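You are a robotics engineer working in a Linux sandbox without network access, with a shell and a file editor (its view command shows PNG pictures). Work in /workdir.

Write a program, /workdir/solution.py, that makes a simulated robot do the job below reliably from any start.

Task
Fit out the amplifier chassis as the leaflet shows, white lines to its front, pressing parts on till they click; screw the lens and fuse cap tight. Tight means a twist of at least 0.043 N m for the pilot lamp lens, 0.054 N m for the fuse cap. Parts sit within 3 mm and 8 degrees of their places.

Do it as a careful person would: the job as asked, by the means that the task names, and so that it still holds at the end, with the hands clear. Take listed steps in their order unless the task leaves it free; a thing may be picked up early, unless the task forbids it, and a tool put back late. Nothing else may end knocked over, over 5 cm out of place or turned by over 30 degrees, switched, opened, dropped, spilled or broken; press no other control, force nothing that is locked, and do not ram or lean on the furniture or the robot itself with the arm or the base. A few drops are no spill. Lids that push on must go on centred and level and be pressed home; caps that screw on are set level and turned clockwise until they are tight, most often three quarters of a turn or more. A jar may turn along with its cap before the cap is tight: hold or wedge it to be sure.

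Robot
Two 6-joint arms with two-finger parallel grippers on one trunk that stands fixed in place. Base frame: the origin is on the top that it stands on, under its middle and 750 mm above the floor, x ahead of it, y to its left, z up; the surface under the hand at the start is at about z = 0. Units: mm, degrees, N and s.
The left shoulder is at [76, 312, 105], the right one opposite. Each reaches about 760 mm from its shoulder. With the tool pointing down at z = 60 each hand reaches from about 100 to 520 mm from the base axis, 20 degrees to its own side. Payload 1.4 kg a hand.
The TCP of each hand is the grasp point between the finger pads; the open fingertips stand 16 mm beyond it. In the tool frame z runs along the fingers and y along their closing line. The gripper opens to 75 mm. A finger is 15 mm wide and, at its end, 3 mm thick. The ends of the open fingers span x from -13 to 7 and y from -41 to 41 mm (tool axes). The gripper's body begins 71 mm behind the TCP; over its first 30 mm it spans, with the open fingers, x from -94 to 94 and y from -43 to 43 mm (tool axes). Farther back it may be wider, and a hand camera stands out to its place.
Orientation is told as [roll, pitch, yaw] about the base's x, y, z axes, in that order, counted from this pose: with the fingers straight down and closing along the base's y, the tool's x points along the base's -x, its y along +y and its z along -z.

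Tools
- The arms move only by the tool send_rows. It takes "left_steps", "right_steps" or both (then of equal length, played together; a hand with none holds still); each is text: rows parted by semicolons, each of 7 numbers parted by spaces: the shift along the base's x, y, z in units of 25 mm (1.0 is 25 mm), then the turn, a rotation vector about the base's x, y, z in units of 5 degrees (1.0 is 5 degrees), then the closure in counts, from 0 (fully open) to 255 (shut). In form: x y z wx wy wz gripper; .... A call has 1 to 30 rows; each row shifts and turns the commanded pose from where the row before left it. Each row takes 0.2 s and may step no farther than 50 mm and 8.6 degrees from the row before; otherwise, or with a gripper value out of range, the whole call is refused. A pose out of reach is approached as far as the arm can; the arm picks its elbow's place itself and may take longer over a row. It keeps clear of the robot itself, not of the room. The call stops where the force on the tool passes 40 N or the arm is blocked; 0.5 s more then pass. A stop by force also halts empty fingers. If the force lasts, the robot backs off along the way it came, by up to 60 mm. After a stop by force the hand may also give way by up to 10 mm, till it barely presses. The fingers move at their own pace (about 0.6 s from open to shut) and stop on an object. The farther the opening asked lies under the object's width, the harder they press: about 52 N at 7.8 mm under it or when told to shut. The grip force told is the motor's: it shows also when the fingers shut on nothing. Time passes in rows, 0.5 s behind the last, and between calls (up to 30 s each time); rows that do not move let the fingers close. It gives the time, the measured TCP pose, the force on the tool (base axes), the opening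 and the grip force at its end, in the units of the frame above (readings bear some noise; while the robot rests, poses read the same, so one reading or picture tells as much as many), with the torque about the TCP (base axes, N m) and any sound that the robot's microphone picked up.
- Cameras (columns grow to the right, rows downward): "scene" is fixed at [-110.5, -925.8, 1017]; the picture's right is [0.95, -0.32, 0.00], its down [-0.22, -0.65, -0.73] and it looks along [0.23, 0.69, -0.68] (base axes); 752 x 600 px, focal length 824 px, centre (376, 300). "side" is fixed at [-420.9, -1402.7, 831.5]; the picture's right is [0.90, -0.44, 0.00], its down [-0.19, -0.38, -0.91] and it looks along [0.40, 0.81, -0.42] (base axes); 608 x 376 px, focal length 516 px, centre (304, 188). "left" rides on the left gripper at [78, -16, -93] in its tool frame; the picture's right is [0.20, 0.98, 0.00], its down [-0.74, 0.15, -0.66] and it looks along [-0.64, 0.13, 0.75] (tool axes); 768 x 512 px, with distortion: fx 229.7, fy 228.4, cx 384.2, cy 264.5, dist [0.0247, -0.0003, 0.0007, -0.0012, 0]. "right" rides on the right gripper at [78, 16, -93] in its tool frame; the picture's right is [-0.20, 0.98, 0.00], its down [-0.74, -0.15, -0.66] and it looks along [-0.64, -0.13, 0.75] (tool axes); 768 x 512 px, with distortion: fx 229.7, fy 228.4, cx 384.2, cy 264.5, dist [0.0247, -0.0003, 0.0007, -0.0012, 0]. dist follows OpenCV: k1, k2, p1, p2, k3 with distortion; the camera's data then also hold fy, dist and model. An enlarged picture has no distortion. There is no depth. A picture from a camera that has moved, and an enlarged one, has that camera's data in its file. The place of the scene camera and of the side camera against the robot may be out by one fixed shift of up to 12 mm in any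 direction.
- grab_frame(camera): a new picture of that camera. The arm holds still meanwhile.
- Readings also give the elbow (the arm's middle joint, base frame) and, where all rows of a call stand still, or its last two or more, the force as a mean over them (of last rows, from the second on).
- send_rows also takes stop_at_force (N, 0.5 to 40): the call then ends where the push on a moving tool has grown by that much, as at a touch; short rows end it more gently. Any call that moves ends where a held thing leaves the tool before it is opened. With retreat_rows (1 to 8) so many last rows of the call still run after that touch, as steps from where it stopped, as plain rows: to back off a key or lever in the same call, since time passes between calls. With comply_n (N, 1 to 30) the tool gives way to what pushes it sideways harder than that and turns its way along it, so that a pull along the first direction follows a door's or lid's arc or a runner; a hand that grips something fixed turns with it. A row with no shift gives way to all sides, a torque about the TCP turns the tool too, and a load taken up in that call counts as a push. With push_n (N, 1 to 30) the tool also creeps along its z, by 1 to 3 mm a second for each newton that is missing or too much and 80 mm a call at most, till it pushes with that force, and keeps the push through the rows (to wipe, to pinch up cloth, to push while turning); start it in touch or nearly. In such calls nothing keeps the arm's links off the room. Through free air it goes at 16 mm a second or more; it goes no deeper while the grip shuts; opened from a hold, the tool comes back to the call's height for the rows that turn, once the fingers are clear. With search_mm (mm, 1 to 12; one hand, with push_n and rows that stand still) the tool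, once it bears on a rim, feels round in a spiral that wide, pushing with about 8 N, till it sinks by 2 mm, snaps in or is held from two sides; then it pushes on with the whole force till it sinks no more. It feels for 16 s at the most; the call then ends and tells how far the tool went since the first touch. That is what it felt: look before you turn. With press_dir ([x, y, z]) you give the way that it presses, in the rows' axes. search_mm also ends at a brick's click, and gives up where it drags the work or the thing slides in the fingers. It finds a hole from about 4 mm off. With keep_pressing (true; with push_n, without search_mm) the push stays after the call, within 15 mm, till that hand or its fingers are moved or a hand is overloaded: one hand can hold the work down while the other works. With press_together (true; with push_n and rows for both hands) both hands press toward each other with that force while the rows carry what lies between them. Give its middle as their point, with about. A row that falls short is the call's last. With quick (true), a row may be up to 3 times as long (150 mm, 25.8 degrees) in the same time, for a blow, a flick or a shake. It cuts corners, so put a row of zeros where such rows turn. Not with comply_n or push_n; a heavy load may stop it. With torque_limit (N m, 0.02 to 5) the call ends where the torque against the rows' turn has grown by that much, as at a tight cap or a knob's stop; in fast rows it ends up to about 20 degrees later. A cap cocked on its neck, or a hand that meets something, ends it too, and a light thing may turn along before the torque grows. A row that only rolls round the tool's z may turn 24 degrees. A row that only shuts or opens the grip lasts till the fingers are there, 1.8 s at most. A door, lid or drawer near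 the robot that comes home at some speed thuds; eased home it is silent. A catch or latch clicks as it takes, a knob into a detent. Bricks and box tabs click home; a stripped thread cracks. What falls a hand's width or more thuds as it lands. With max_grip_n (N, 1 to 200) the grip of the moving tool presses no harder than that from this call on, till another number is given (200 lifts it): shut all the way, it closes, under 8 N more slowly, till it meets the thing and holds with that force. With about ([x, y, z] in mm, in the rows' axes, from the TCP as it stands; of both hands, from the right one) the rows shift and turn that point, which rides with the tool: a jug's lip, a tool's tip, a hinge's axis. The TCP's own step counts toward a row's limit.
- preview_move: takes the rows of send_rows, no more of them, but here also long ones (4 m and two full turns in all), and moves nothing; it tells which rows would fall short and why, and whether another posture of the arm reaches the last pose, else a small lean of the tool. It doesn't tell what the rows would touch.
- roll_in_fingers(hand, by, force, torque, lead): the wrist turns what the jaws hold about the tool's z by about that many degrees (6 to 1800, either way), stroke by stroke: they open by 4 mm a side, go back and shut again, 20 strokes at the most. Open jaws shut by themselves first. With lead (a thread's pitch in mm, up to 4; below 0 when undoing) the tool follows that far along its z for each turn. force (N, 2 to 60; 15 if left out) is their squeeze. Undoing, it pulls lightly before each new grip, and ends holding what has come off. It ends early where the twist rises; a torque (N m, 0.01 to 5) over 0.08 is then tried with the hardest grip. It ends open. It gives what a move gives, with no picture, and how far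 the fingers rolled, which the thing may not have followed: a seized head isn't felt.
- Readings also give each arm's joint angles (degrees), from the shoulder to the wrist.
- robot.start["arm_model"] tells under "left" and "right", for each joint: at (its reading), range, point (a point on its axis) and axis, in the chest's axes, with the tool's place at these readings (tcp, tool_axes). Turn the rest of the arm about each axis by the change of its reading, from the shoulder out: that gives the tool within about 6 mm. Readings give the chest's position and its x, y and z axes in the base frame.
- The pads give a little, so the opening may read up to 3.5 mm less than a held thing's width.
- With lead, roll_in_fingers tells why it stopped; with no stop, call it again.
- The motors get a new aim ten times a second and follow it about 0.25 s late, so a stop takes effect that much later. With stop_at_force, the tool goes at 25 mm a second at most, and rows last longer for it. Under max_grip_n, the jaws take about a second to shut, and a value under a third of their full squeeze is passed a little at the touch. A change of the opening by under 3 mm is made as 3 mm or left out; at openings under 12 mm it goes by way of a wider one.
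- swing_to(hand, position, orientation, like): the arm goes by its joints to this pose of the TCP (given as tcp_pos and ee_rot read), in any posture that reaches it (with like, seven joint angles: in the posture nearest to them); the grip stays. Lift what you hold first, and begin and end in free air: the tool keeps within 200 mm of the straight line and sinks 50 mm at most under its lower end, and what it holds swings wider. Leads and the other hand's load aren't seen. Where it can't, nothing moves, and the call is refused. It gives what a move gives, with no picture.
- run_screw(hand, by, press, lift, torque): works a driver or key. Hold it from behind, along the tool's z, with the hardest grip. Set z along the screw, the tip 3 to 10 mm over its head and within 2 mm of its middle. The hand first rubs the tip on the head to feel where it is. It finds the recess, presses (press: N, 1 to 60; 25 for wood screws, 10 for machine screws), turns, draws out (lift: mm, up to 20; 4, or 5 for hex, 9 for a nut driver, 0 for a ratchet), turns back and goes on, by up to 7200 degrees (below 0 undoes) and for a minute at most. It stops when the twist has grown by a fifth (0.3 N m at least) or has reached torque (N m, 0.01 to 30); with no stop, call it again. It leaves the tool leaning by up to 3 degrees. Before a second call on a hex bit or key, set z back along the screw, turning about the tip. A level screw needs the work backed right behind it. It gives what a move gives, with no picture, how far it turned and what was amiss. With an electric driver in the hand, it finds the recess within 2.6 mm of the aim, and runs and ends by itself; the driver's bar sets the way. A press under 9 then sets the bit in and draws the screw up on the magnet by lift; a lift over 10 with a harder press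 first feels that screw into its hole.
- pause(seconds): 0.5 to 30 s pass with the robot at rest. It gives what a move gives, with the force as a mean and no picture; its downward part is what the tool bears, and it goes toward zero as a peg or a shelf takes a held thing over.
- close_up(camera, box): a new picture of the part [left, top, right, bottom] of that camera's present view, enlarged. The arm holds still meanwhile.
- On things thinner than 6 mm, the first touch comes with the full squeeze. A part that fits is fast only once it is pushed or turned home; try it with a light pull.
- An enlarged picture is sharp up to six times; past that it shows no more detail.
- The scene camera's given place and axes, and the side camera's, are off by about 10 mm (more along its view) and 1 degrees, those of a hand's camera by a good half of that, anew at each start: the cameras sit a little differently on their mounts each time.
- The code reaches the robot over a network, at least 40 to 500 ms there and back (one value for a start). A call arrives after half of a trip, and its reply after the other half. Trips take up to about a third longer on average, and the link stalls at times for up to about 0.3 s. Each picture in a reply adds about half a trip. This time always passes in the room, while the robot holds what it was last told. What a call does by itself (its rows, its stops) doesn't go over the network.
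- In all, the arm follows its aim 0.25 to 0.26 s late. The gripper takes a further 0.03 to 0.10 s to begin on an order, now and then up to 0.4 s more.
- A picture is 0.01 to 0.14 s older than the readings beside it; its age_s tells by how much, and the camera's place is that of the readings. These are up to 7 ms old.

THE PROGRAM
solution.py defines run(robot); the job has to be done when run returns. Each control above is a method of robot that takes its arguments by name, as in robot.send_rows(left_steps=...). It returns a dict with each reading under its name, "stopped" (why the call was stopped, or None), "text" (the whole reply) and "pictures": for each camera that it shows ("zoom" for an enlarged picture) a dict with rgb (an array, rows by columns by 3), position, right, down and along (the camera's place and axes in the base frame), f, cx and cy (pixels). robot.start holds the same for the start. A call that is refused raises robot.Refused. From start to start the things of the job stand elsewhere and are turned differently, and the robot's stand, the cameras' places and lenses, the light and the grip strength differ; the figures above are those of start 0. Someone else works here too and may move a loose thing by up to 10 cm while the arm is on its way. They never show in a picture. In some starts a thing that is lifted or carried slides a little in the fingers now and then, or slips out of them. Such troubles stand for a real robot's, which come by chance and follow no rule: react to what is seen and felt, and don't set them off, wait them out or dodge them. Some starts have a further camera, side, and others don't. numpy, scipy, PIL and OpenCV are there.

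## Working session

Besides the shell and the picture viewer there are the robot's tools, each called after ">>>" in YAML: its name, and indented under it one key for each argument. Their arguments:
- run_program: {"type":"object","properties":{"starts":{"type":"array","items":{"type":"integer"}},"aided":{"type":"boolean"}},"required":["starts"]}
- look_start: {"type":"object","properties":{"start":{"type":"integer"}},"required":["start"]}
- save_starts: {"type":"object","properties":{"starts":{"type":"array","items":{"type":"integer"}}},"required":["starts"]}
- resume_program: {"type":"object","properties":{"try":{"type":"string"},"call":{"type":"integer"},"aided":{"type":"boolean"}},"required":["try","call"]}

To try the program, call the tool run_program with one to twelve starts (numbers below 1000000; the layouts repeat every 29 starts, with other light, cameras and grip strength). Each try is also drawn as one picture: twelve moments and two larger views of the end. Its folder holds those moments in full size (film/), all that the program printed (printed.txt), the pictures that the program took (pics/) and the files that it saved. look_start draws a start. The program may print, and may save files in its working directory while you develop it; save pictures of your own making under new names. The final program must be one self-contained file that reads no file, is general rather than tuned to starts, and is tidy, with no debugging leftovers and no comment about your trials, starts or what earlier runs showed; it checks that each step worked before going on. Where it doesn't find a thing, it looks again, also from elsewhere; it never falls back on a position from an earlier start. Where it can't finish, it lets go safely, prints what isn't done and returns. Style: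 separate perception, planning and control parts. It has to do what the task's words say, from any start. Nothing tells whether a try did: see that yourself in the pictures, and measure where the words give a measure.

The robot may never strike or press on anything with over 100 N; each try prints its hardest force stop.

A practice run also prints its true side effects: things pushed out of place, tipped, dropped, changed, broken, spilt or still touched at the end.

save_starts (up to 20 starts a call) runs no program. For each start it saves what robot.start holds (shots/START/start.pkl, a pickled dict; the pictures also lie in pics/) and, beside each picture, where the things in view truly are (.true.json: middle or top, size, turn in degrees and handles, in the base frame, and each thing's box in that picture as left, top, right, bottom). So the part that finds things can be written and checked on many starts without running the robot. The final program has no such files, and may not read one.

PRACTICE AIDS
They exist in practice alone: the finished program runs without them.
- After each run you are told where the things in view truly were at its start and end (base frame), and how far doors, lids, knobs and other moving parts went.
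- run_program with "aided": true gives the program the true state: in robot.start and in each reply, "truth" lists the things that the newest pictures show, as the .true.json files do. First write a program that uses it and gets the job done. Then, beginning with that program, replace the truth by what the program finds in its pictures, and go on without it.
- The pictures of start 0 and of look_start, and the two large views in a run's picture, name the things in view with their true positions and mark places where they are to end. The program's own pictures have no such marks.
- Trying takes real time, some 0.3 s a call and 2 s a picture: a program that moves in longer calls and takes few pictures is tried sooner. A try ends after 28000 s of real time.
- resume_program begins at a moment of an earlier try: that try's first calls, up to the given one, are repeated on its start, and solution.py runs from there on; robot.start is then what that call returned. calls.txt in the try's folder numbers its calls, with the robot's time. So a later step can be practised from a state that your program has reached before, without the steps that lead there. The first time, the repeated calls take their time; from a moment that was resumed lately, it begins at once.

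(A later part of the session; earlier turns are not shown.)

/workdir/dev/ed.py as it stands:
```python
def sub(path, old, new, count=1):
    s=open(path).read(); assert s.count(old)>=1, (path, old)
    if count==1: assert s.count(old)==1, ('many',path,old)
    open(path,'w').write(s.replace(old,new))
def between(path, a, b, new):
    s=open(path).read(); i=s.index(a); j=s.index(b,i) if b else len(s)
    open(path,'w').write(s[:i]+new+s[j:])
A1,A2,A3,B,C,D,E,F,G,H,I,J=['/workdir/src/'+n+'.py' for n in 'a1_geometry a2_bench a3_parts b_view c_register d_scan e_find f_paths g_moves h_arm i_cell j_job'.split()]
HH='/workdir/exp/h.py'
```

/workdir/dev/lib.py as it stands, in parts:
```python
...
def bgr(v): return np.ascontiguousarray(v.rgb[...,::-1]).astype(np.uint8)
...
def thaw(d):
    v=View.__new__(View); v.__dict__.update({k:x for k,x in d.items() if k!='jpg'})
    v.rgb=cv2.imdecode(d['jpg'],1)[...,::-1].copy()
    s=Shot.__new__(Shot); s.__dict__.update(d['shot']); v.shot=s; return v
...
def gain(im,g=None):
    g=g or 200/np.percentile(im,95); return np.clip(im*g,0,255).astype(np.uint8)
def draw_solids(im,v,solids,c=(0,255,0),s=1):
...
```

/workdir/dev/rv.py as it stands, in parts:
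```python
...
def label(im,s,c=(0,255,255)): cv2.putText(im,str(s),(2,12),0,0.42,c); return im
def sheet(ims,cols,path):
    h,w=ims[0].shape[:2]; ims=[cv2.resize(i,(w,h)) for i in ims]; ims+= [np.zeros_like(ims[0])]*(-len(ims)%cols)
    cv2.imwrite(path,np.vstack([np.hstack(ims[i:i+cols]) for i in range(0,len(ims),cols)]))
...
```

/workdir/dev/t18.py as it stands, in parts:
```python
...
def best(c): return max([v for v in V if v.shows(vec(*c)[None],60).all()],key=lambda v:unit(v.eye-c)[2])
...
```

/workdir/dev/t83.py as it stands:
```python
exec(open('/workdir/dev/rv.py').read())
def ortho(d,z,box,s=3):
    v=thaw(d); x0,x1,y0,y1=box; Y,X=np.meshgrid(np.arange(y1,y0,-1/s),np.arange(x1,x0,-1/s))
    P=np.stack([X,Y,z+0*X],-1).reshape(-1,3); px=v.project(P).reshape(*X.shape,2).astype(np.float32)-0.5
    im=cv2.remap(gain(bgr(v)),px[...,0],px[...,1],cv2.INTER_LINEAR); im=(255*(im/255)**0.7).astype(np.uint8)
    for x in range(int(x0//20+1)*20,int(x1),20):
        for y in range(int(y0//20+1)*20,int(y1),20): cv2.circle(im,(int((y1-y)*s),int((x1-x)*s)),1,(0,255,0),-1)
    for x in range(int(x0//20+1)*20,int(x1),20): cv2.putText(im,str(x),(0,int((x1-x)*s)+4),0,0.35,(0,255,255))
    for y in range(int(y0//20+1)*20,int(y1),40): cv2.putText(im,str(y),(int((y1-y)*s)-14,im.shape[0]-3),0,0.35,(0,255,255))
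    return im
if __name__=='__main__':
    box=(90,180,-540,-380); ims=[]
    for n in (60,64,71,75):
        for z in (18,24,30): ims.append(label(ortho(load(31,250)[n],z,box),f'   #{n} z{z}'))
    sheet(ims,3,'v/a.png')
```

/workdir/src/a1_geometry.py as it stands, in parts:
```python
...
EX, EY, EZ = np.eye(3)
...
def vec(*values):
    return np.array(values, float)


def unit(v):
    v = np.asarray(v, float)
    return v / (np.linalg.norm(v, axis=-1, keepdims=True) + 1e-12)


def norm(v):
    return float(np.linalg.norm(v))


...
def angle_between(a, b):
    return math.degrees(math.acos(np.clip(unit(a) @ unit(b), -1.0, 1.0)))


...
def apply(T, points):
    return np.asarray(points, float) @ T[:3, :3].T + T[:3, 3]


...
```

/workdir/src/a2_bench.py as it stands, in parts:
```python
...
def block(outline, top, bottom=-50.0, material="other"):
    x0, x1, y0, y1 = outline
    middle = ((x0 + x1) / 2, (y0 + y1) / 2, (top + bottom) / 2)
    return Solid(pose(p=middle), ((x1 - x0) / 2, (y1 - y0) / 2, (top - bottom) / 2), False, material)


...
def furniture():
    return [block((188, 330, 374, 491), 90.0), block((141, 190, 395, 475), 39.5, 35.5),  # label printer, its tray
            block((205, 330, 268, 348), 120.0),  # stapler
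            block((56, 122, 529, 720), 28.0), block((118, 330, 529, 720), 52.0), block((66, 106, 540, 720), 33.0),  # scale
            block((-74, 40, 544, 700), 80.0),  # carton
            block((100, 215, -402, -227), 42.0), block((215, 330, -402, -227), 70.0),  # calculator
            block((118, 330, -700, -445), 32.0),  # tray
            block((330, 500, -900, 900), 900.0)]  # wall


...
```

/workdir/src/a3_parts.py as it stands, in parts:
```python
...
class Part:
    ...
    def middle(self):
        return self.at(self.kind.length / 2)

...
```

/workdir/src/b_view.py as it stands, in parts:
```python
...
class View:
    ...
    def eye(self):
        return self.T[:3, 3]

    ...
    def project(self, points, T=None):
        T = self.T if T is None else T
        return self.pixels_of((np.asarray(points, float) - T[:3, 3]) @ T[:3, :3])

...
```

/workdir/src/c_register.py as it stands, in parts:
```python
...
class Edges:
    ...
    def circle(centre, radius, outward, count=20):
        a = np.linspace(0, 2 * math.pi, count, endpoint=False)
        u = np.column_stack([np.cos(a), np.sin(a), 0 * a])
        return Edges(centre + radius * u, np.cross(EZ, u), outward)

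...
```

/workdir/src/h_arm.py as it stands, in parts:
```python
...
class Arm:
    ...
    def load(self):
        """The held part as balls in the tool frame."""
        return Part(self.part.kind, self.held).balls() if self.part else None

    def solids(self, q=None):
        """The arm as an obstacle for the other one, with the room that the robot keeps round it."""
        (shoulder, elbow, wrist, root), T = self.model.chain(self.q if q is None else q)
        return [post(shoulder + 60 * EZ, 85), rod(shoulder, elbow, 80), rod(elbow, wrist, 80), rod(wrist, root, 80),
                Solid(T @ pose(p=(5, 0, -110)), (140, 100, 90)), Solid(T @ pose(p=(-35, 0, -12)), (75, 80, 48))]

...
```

View /workdir/v/a.png

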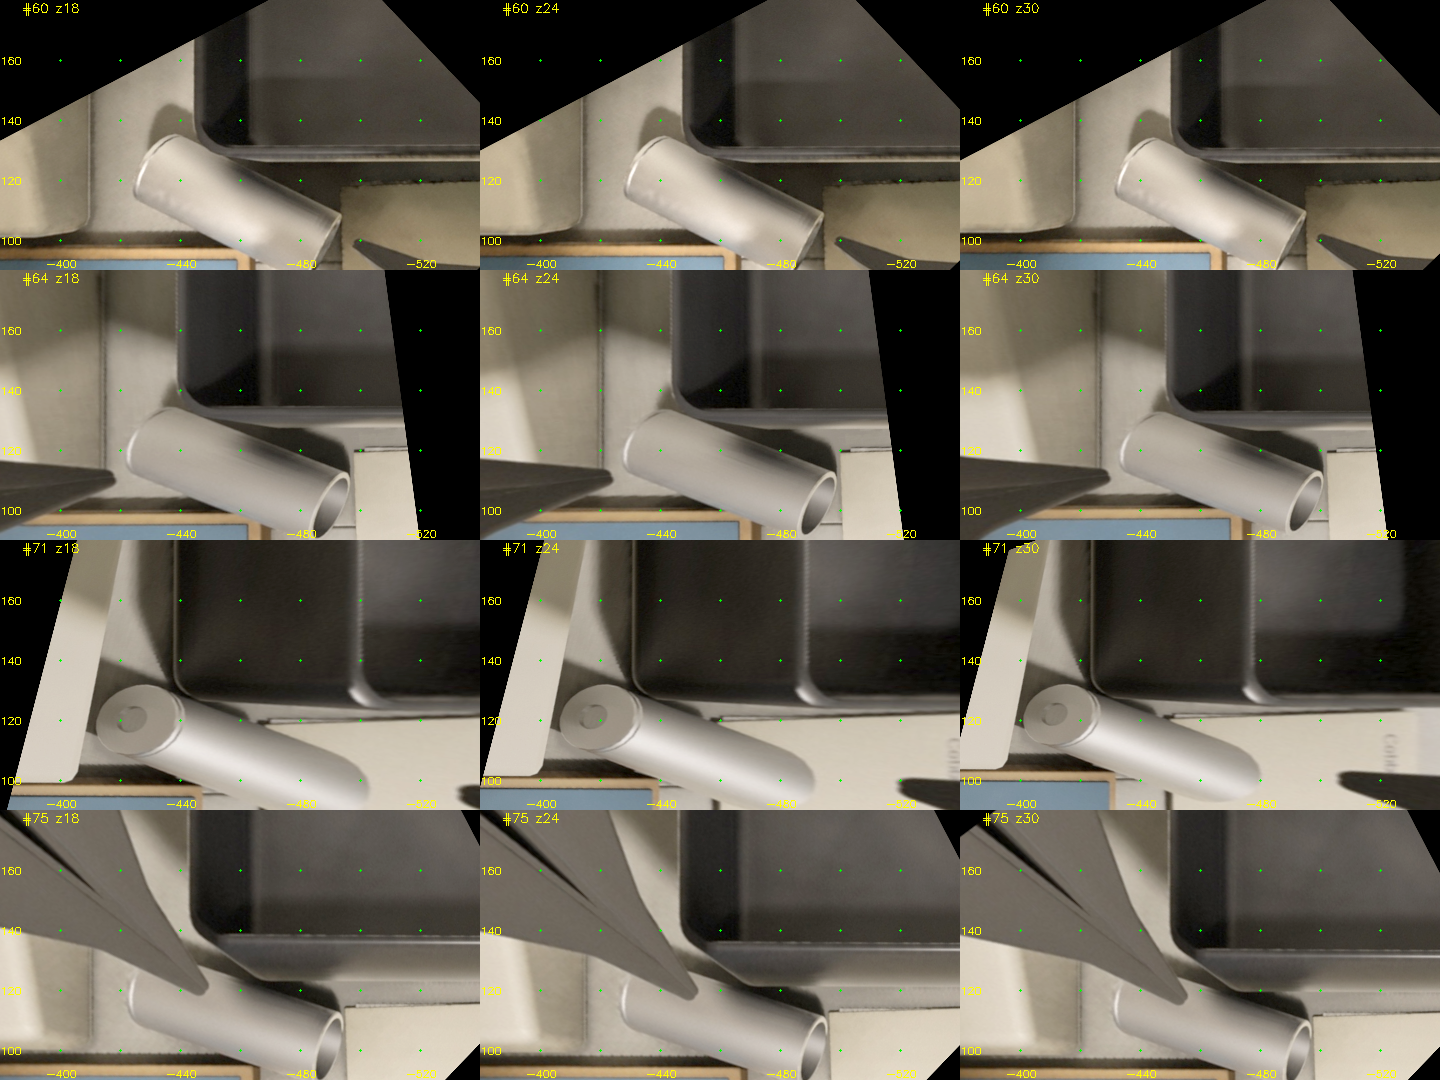

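```bash
cd /workdir && cat > dev/t84.py <<'EOF'
__name__='x'
exec(open('/workdir/dev/t83.py').read())
box=(90,190,-560,-400); ims=[]
for s in (232,238,245,250,251,252,253,255,256,257,259,260):
    V=load(31,s); best=None
    for n,d in V.items():
        v=thaw(d); px=v.project(np.array([[127,-456,42.],[170,-456,42],[127,-520,42]])); 
        if ((np.array([127,-456,42.])-v.eye)@v.T[:3,2])<50: continue
        ok=((px>5)&(px<(763,507))).all(1).sum()-norm(v.eye[:2]-(127,-456))/1000
        if best is None or ok>best[0]: best=(ok,n)
    im=ortho(V[best[1]],42,box); x,y=int((box[3]+456)*3),int((box[1]-127)*3); cv2.polylines(im,[np.array([(x,0),(x,y),(480,y)])],False,(0,0,255),1); ims.append(label(im,f'     {s} #{best[1]} {thaw(V[best[1]]).eye.round()}'))
sheet(ims,3,'v/a.png')
EOF
python dev/t84.py
```

```text
(no output)
```

View /workdir/v/a.png

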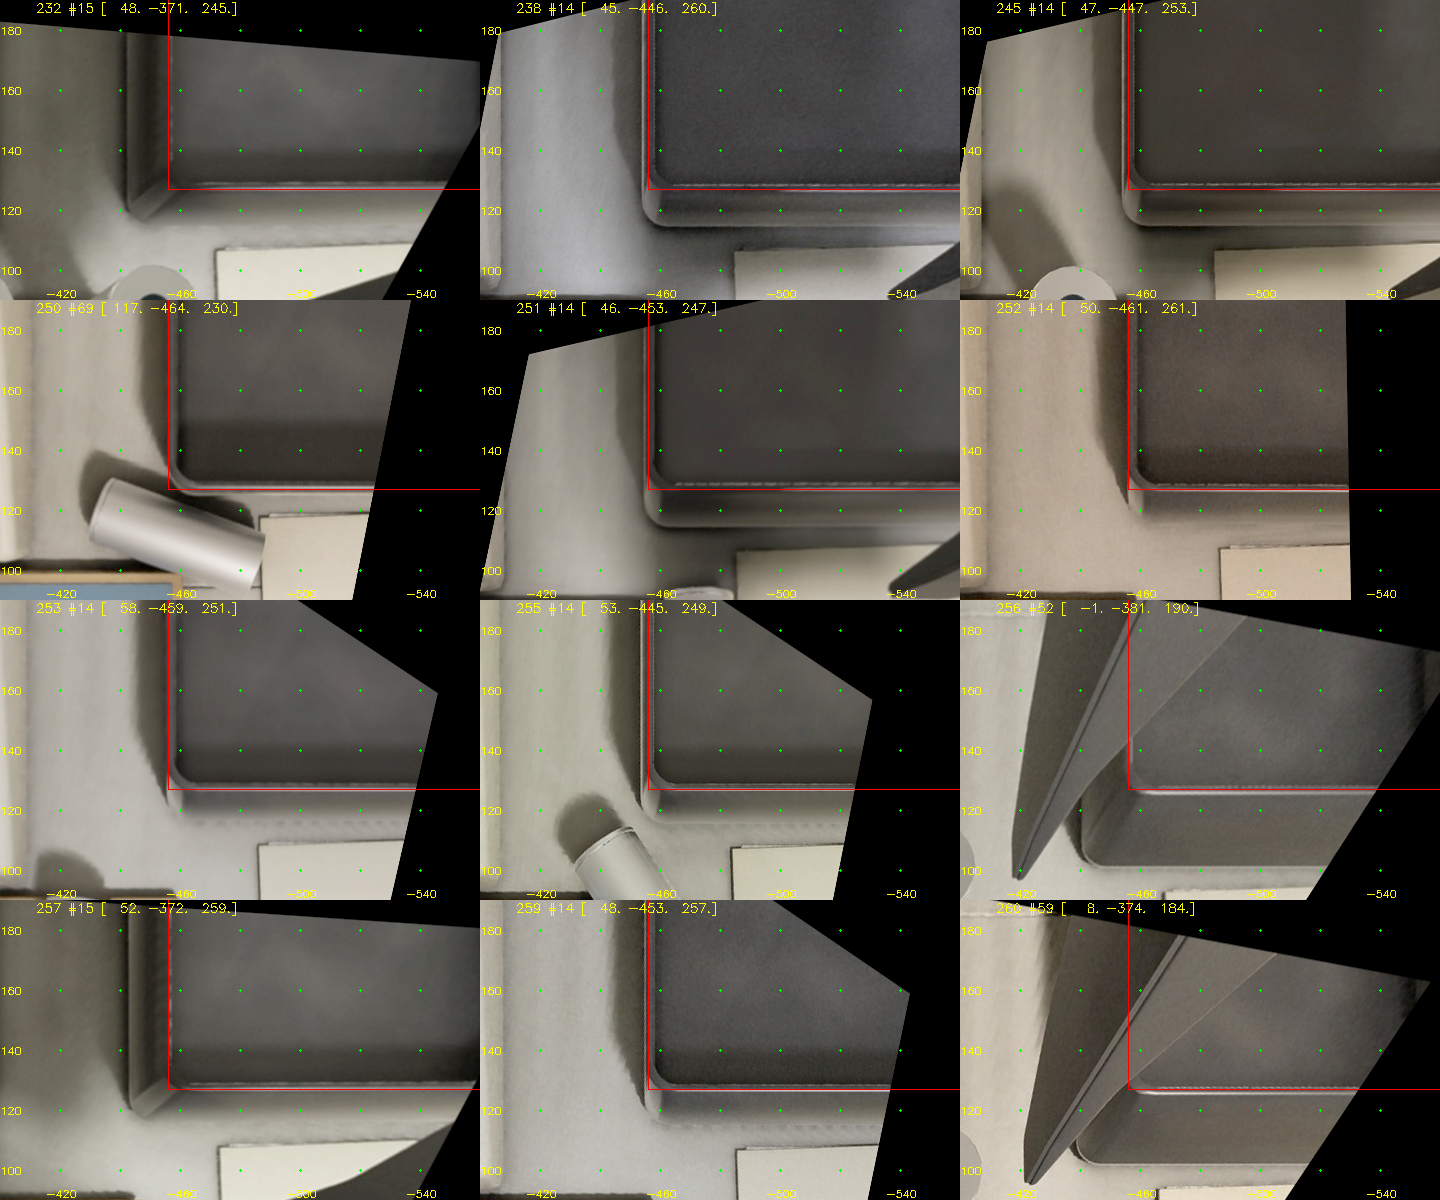

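```bash
cd /workdir && python - <<'EOF'
exec(open('/workdir/dev/ed.py').read())
sub(A2,"block((118, 330, -700, -445), 32.0),  # tray","block((126.5, 330, -700, -455.5), 42.5),  # desk tray")
EOF
cat > dev/t85.py <<'EOF'
exec(open('/workdir/dev/rv.py').read())
ims=[]
T=[vec(100,-330,30),vec(100,-250,30),vec(80,535,25),vec(0,545,40),vec(200,300,40),vec(150,520,30)]
D=[(s,n,d) for s in (232,245,257,259) for n,d in load(31,s).items()]
for t in T:
    c=[]
    for s,n,d in D:
        T_=d['T']; way=unit(t-T_[:3,3]); a=angle_between(way,T_[:3,2]); far=norm(t-T_[:3,3])
        if a<22: c.append((a+abs(angle_between(way,-EZ)-35)/2+far/30,s,n,d))
    c.sort(key=lambda x:x[0])
    _,s,n,d=c[0]; v=thaw(d); im=gain(bgr(v)); draw_solids(im,v,furniture(),(0,255,0)); ims.append(label(im,f'{s} #{n} eye {v.eye.round()}'))
sheet(ims,2,'v/a.png')
EOF
python dev/t85.py
```

```text
(no output)
```

View /workdir/v/a.png

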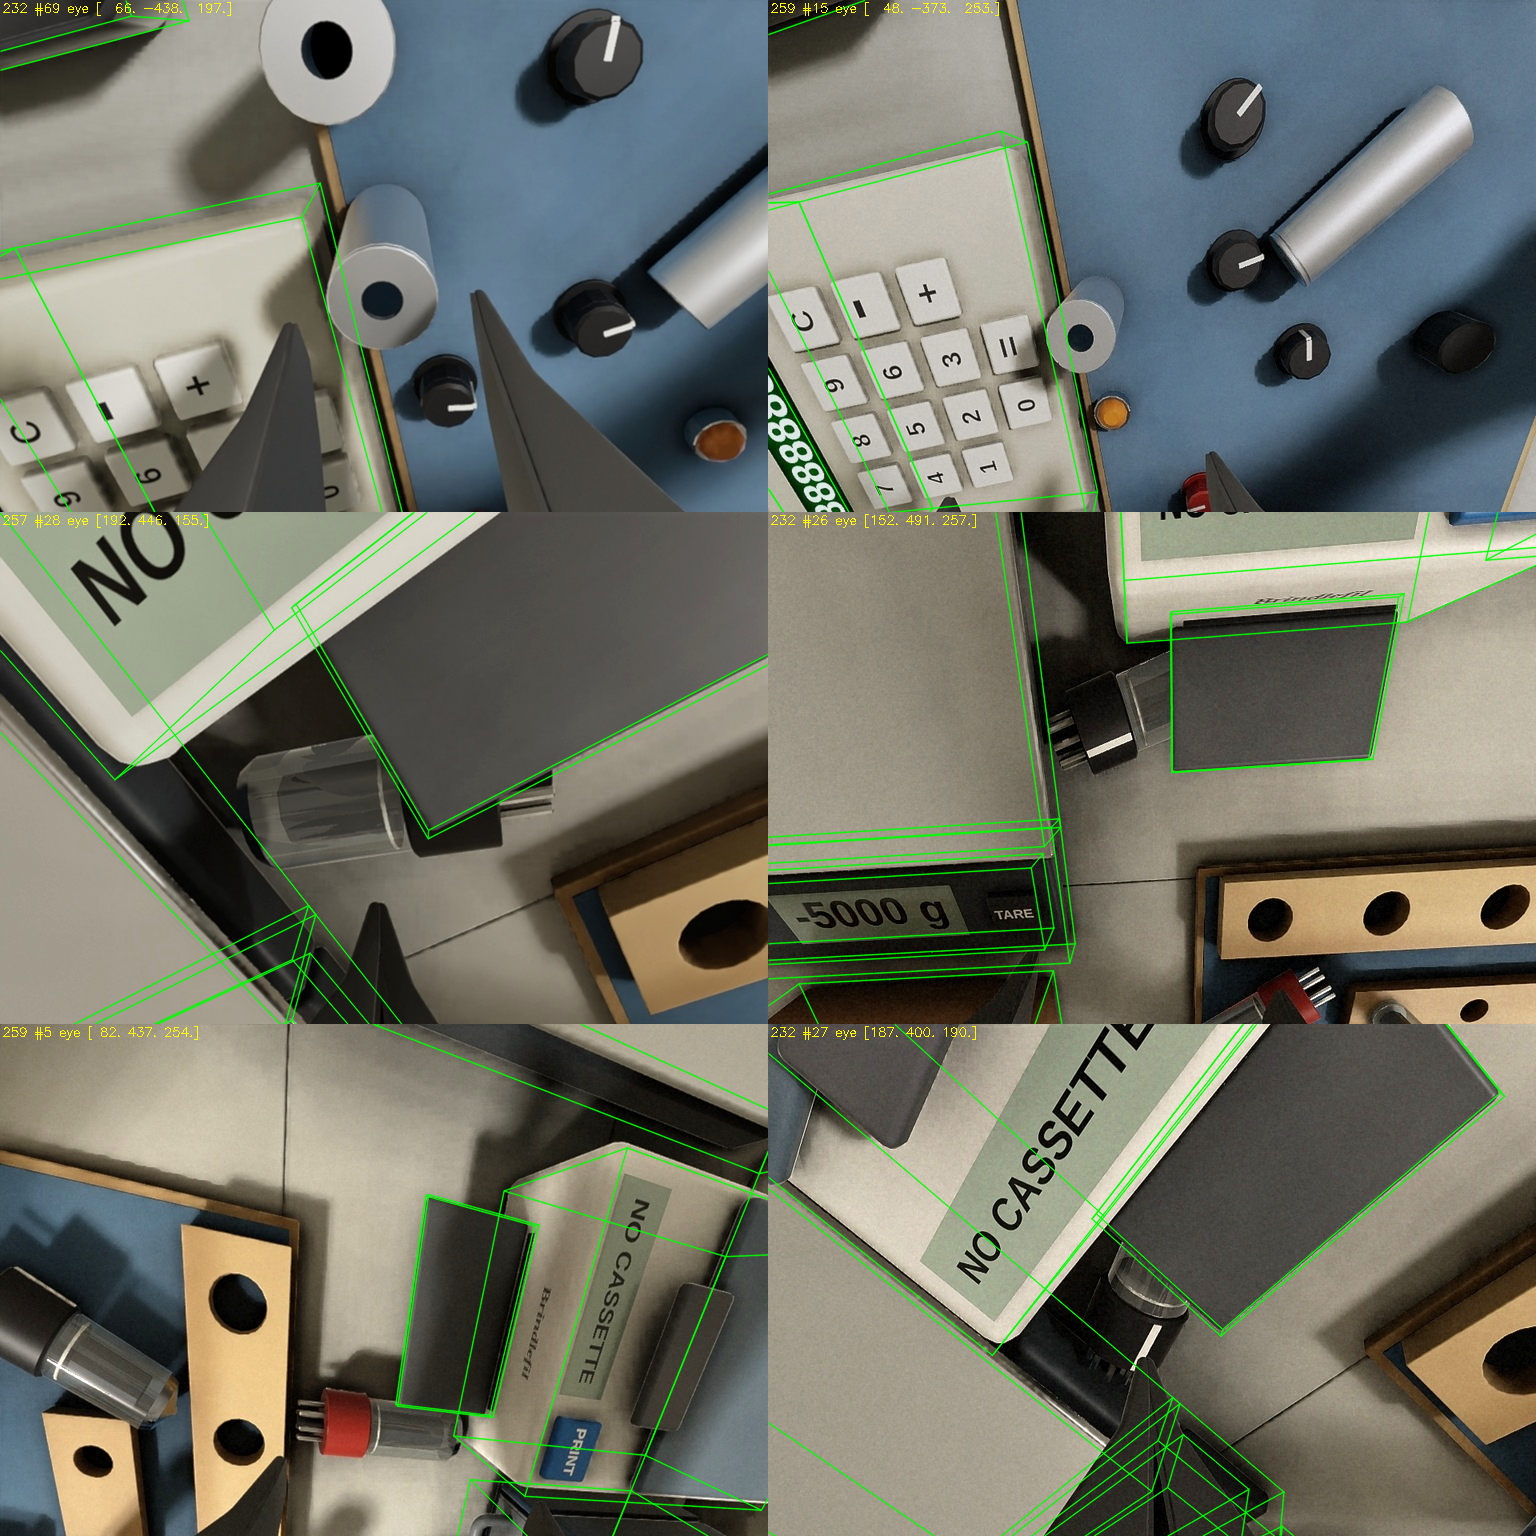

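```bash
cd /workdir && sed -n 114,141p runs/031_start238/log.txt | cut -c1-180; cat > dev/t86.py <<'EOF'
exec(open('/workdir/dev/rv.py').read())
r,s=int(sys.argv[1]),int(sys.argv[2]); V=load(r,s); ims=[]
for n in map(int,sys.argv[3:]):
    d=V[n]; v=thaw(d); im=gain(bgr(v)); p=d['result']; c=v.project(p.middle[None])[0]
    S=3; im=cv2.resize(im,None,fx=S,fy=S,interpolation=cv2.INTER_CUBIC)
    draw_solids(im,v,p.solids(),(255,0,255),S)
    for (h0,r0),(h1,r1),*_ in p.kind.line:
        for q in v.project(apply(p.T,np.array([(r0,0,h0),(r1,0,h1)]))): cv2.circle(im,tuple((q*S).astype(int)),3,(0,255,0),-1)
    w=int(S*0.75*p.kind.length*v.f/norm(v.eye-p.middle))+40 if hasattr(v,'f') else 330
    ims.append(label(cv2.resize(cv2.getRectSubPix(im,(2*w,2*w),tuple(c*S)),(500,500)),f'{s} #{n}'))
sheet(ims,min(3,len(ims)),'v/a.png')
EOF
python dev/t86.py 31 238 41 42 43
```

```text
 232   426 SEAT capacitor socket capacitor cpu 74 mem 335 real 951
 232   426  TAKE left park c19.9 [-33.7 336.5 25.2] t90 lean57 h51 gap32 tool34>57 to [-65. 310. 9.] t0
 235   434   again #39 cam0.2 True moved 1.9 like 0.66 capacitor [-32. 335.7 25.2] t90.0 l-36 | err [0. 0.7 0.2] t90
 239   441     settle 2.0/0.3 > 1.5/0.2 in 1
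 240   442   grip moved [-0.2 -0.4 -0.1] foot[-12.1 362.8 25.2] t90.0 F[-1.1 0.6 -0.4] Mz0.00 gap30.8 g58 aim[0.1 0.8 1.5]
 241   444   taken foot[-12.6 363.7 45.1] t89.0 F[0.3 1.4 -2.3] Mz0.00 gap30.8 g59 aim[0.6 3.8 4.7]
 244   450   inhand #40 cam0.5  by [-1.5 1.3 -1. ] like 0.96 capacitor [-65.4 312.7 57.6] t1.6 l52? | err [ 0.6 -0.3 -1.4] t2 dl-8
 245   453     glide 1 foot[-65.9 311.2 9.7] t0.2 F[0.4 -0.9 -1.1] Mz0.00 gap30.8 g59 aim[0.8 -1.4 -0.7]
 246   454     glide 1 foot[-65.8 309.9 8.7] t0.4 F[-0.8 0.1 1.4] Mz-0.03 gap30.8 g59 aim[0.9 -0.2 -3.7]
 247   456     glide 1 foot[-65.4 309.8 9. ] t0.4 F[-0.1 -0.8 -0.7] Mz0.03 gap30.8 g59 aim[0.5 -0.1 -0.6]
 247   456   touch_down None
 249   458   release foot[-65.4 309.8 9. ] t0.4 F[-0.1 -0.8 -0.7] Mz0.03 gap30.8 g59 aim[0.5 -0.1 -0.6] moved [-0.6 -0.3 0.5]
 250   460  TAKE left SEAT c4.6 [-65.4 310. 42.7] t0 lean0 h55 gap32 tool0>0 to [-5. -4. 61.] t0
 253   466   again #41 cam0.2 True moved 0.6 like 1.33 capacitor [-65.4 310.6 42.6] t0.0 l62 | err [ 0.6 0.6 -0.4] t0 dl1
 257   473   grip moved [-0.5 -0.5 -0.5] foot[-65.4 310.6 8.9] t0.0 F[-0.3 0.9 0.3] Mz-0.02 gap30.6 g59 aim[0.2 -0. 1.3]
 258   474   taken foot[-66.3 307.8 28.7] t0.6 F[-0.4 0.7 -2. ] Mz-0.01 gap30.6 g60 aim[0.7 2.2 5.2]
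 262   486   inhand #42 cam0.2  by [-0. 1.6 -0.1] like 0.88 capacitor [ -5.8 -1.5 116.1] t2.4 l167 | err [ 0.2 -1.5 -0.9] t1 dl-11
 265   492     glide 1 foot[-5.4 -3. 72.2] t0.2 F[0.5 -0.4 5.8] Mz0.00 gap30.4 g59 aim[0.6 -0.9 -6.1]
 266   498     rub 1.5 foot[-7.2 -3.2 72. ] t0.7 F[-0.7 -0.3 6. ] Mz0.01 gap30.4 g59 aim[0.1 -1.3 -6.8]
 267   505     rub 1.5 foot[-7.9 -5.3 71.8] t0.5 F[0.1 0.1 6. ] Mz0.02 gap30.4 g59 aim[0.8 0.3 -6.5]
 268   512     rub 0.7 foot[-5.1 -4.8 69.2] t0.4 F[0. -0.4 3.1] Mz0.01 gap30.4 g59 aim[-1.8 0.2 -4. ]
 268   512   slip_past True
 269   513   press 12 foot[-5.5 -5.3 65.2] t0.4 F[-0.1 0.2 8.8] Mz-0.01 gap30.4 g59 aim[-3.8 -0.3 -10.5] 
 270   515    > heard: snap
 270   515   press 20 foot[-5.5 -5.6 60.2] t0.4 F[0.3 0.1 14.1] Mz-0.01 gap30.4 g59 aim[-7.1 -0.7 -19. ] CLICK
 272   517   release foot[-4.9 -4.6 61.2] t0.1 F[2.1 -1.4 0.3] Mz0.03 gap30.4 g59 aim[-0. 0.7 -0.2] moved [-0.5 0. 0. ]
 275   519   inplace #43 cam0.2 True like 0.92 capacitor [-5. -4. 94.7] t0.0 l180 | err [ 0. -1. -0.3] t1 dl-11
 275   519 SEAT preamp socket 1 preamp tube cpu 80 mem 335 real 1223Traceback (most recent call last):
  File "/workdir/dev/t86.py", line 9, in <module>
    w=int(S*0.75*p.kind.length*v.f/norm(v.eye-p.middle))+40 if hasattr(v,'f') else 330
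      ~~~^^^^^^^^^^^^^^^^^^^^^^^^^^^^^^^^^^^^^^^^^^^^^^^
TypeError: only length-1 arrays can be converted to Python scalars
```

View /workdir/v/a.png

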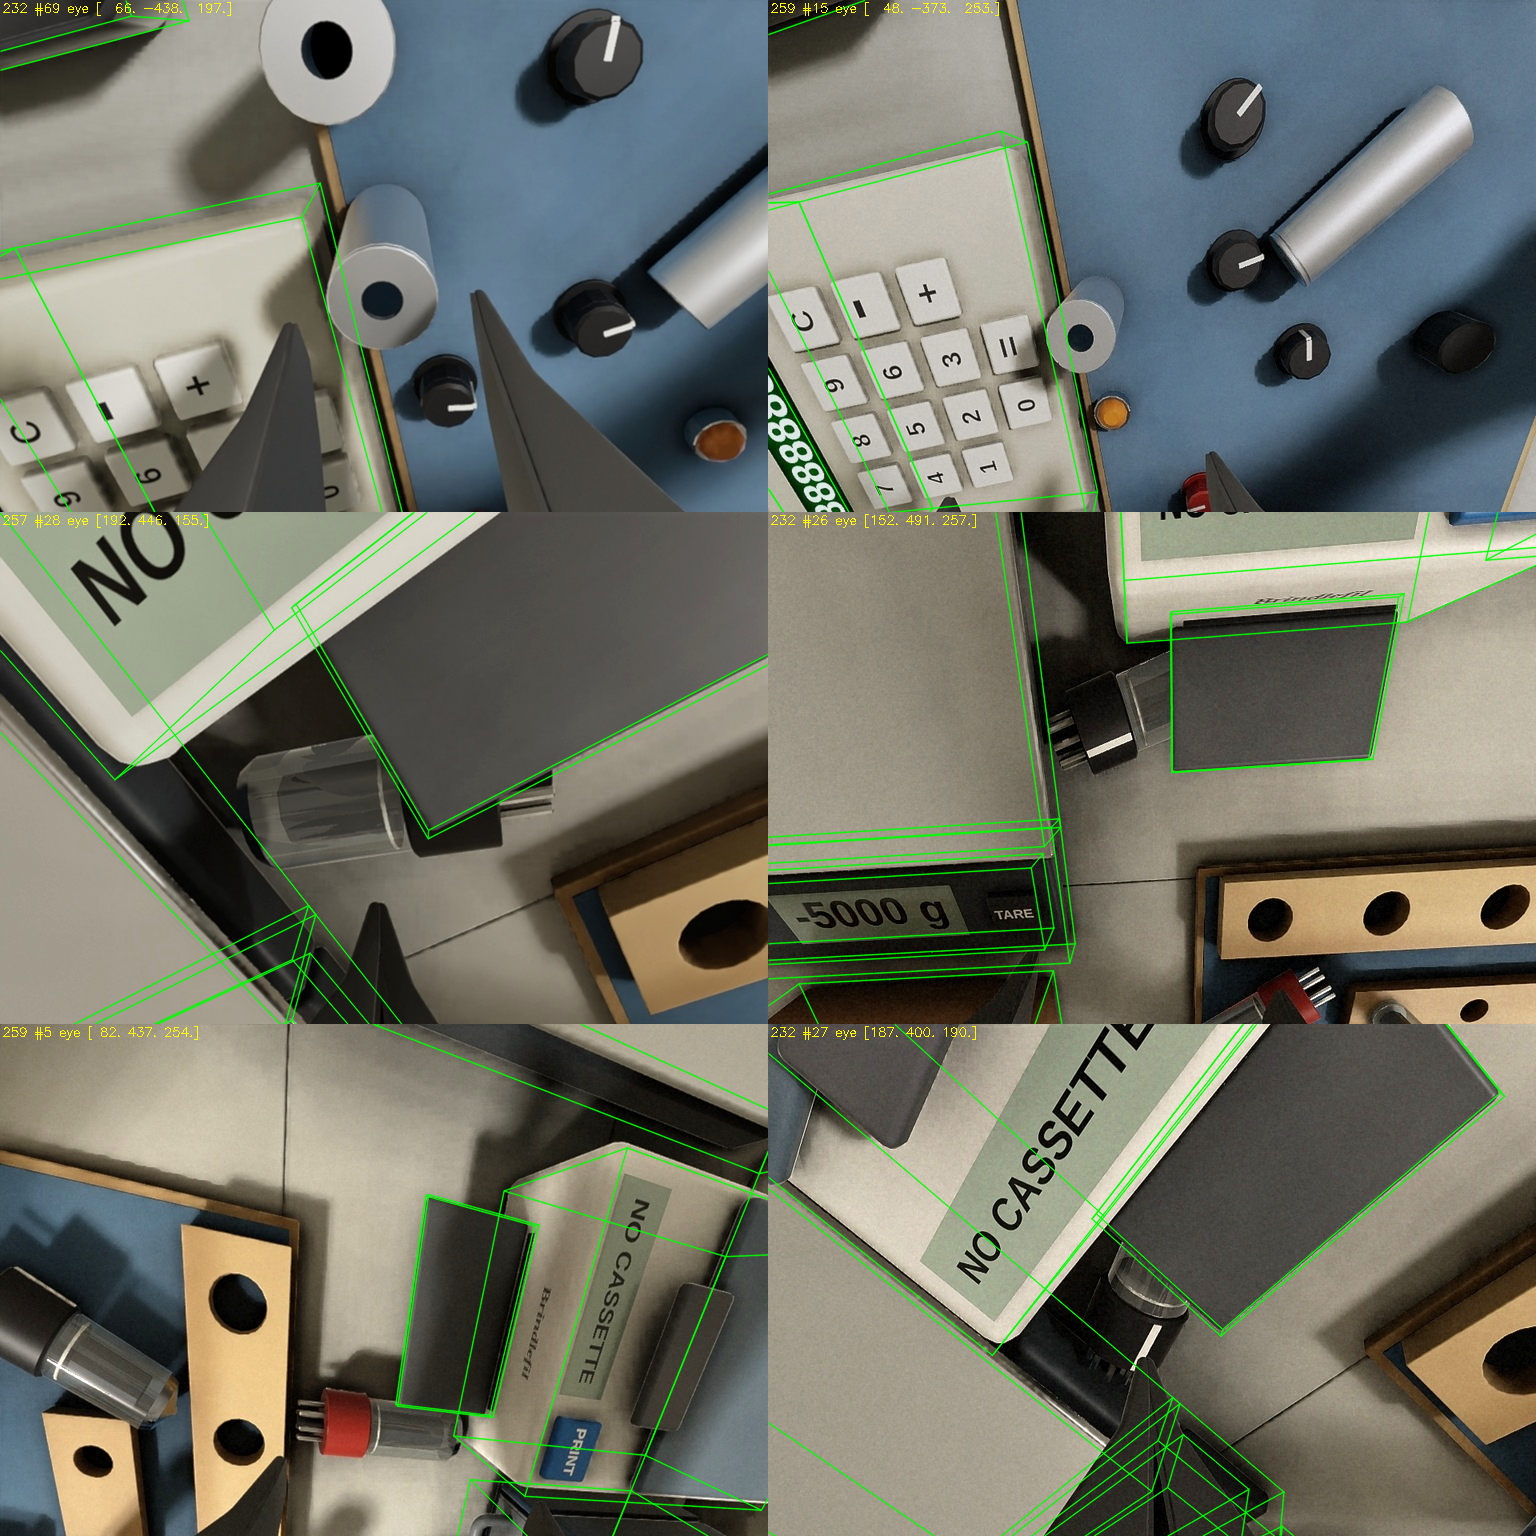

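```bash
cd /workdir && sed -i 's/\*v.f\/norm/*v.f[0]\/norm/' dev/t86.py && python dev/t86.py 31 238 41 42 43 && echo ok
```

```text
ok
```

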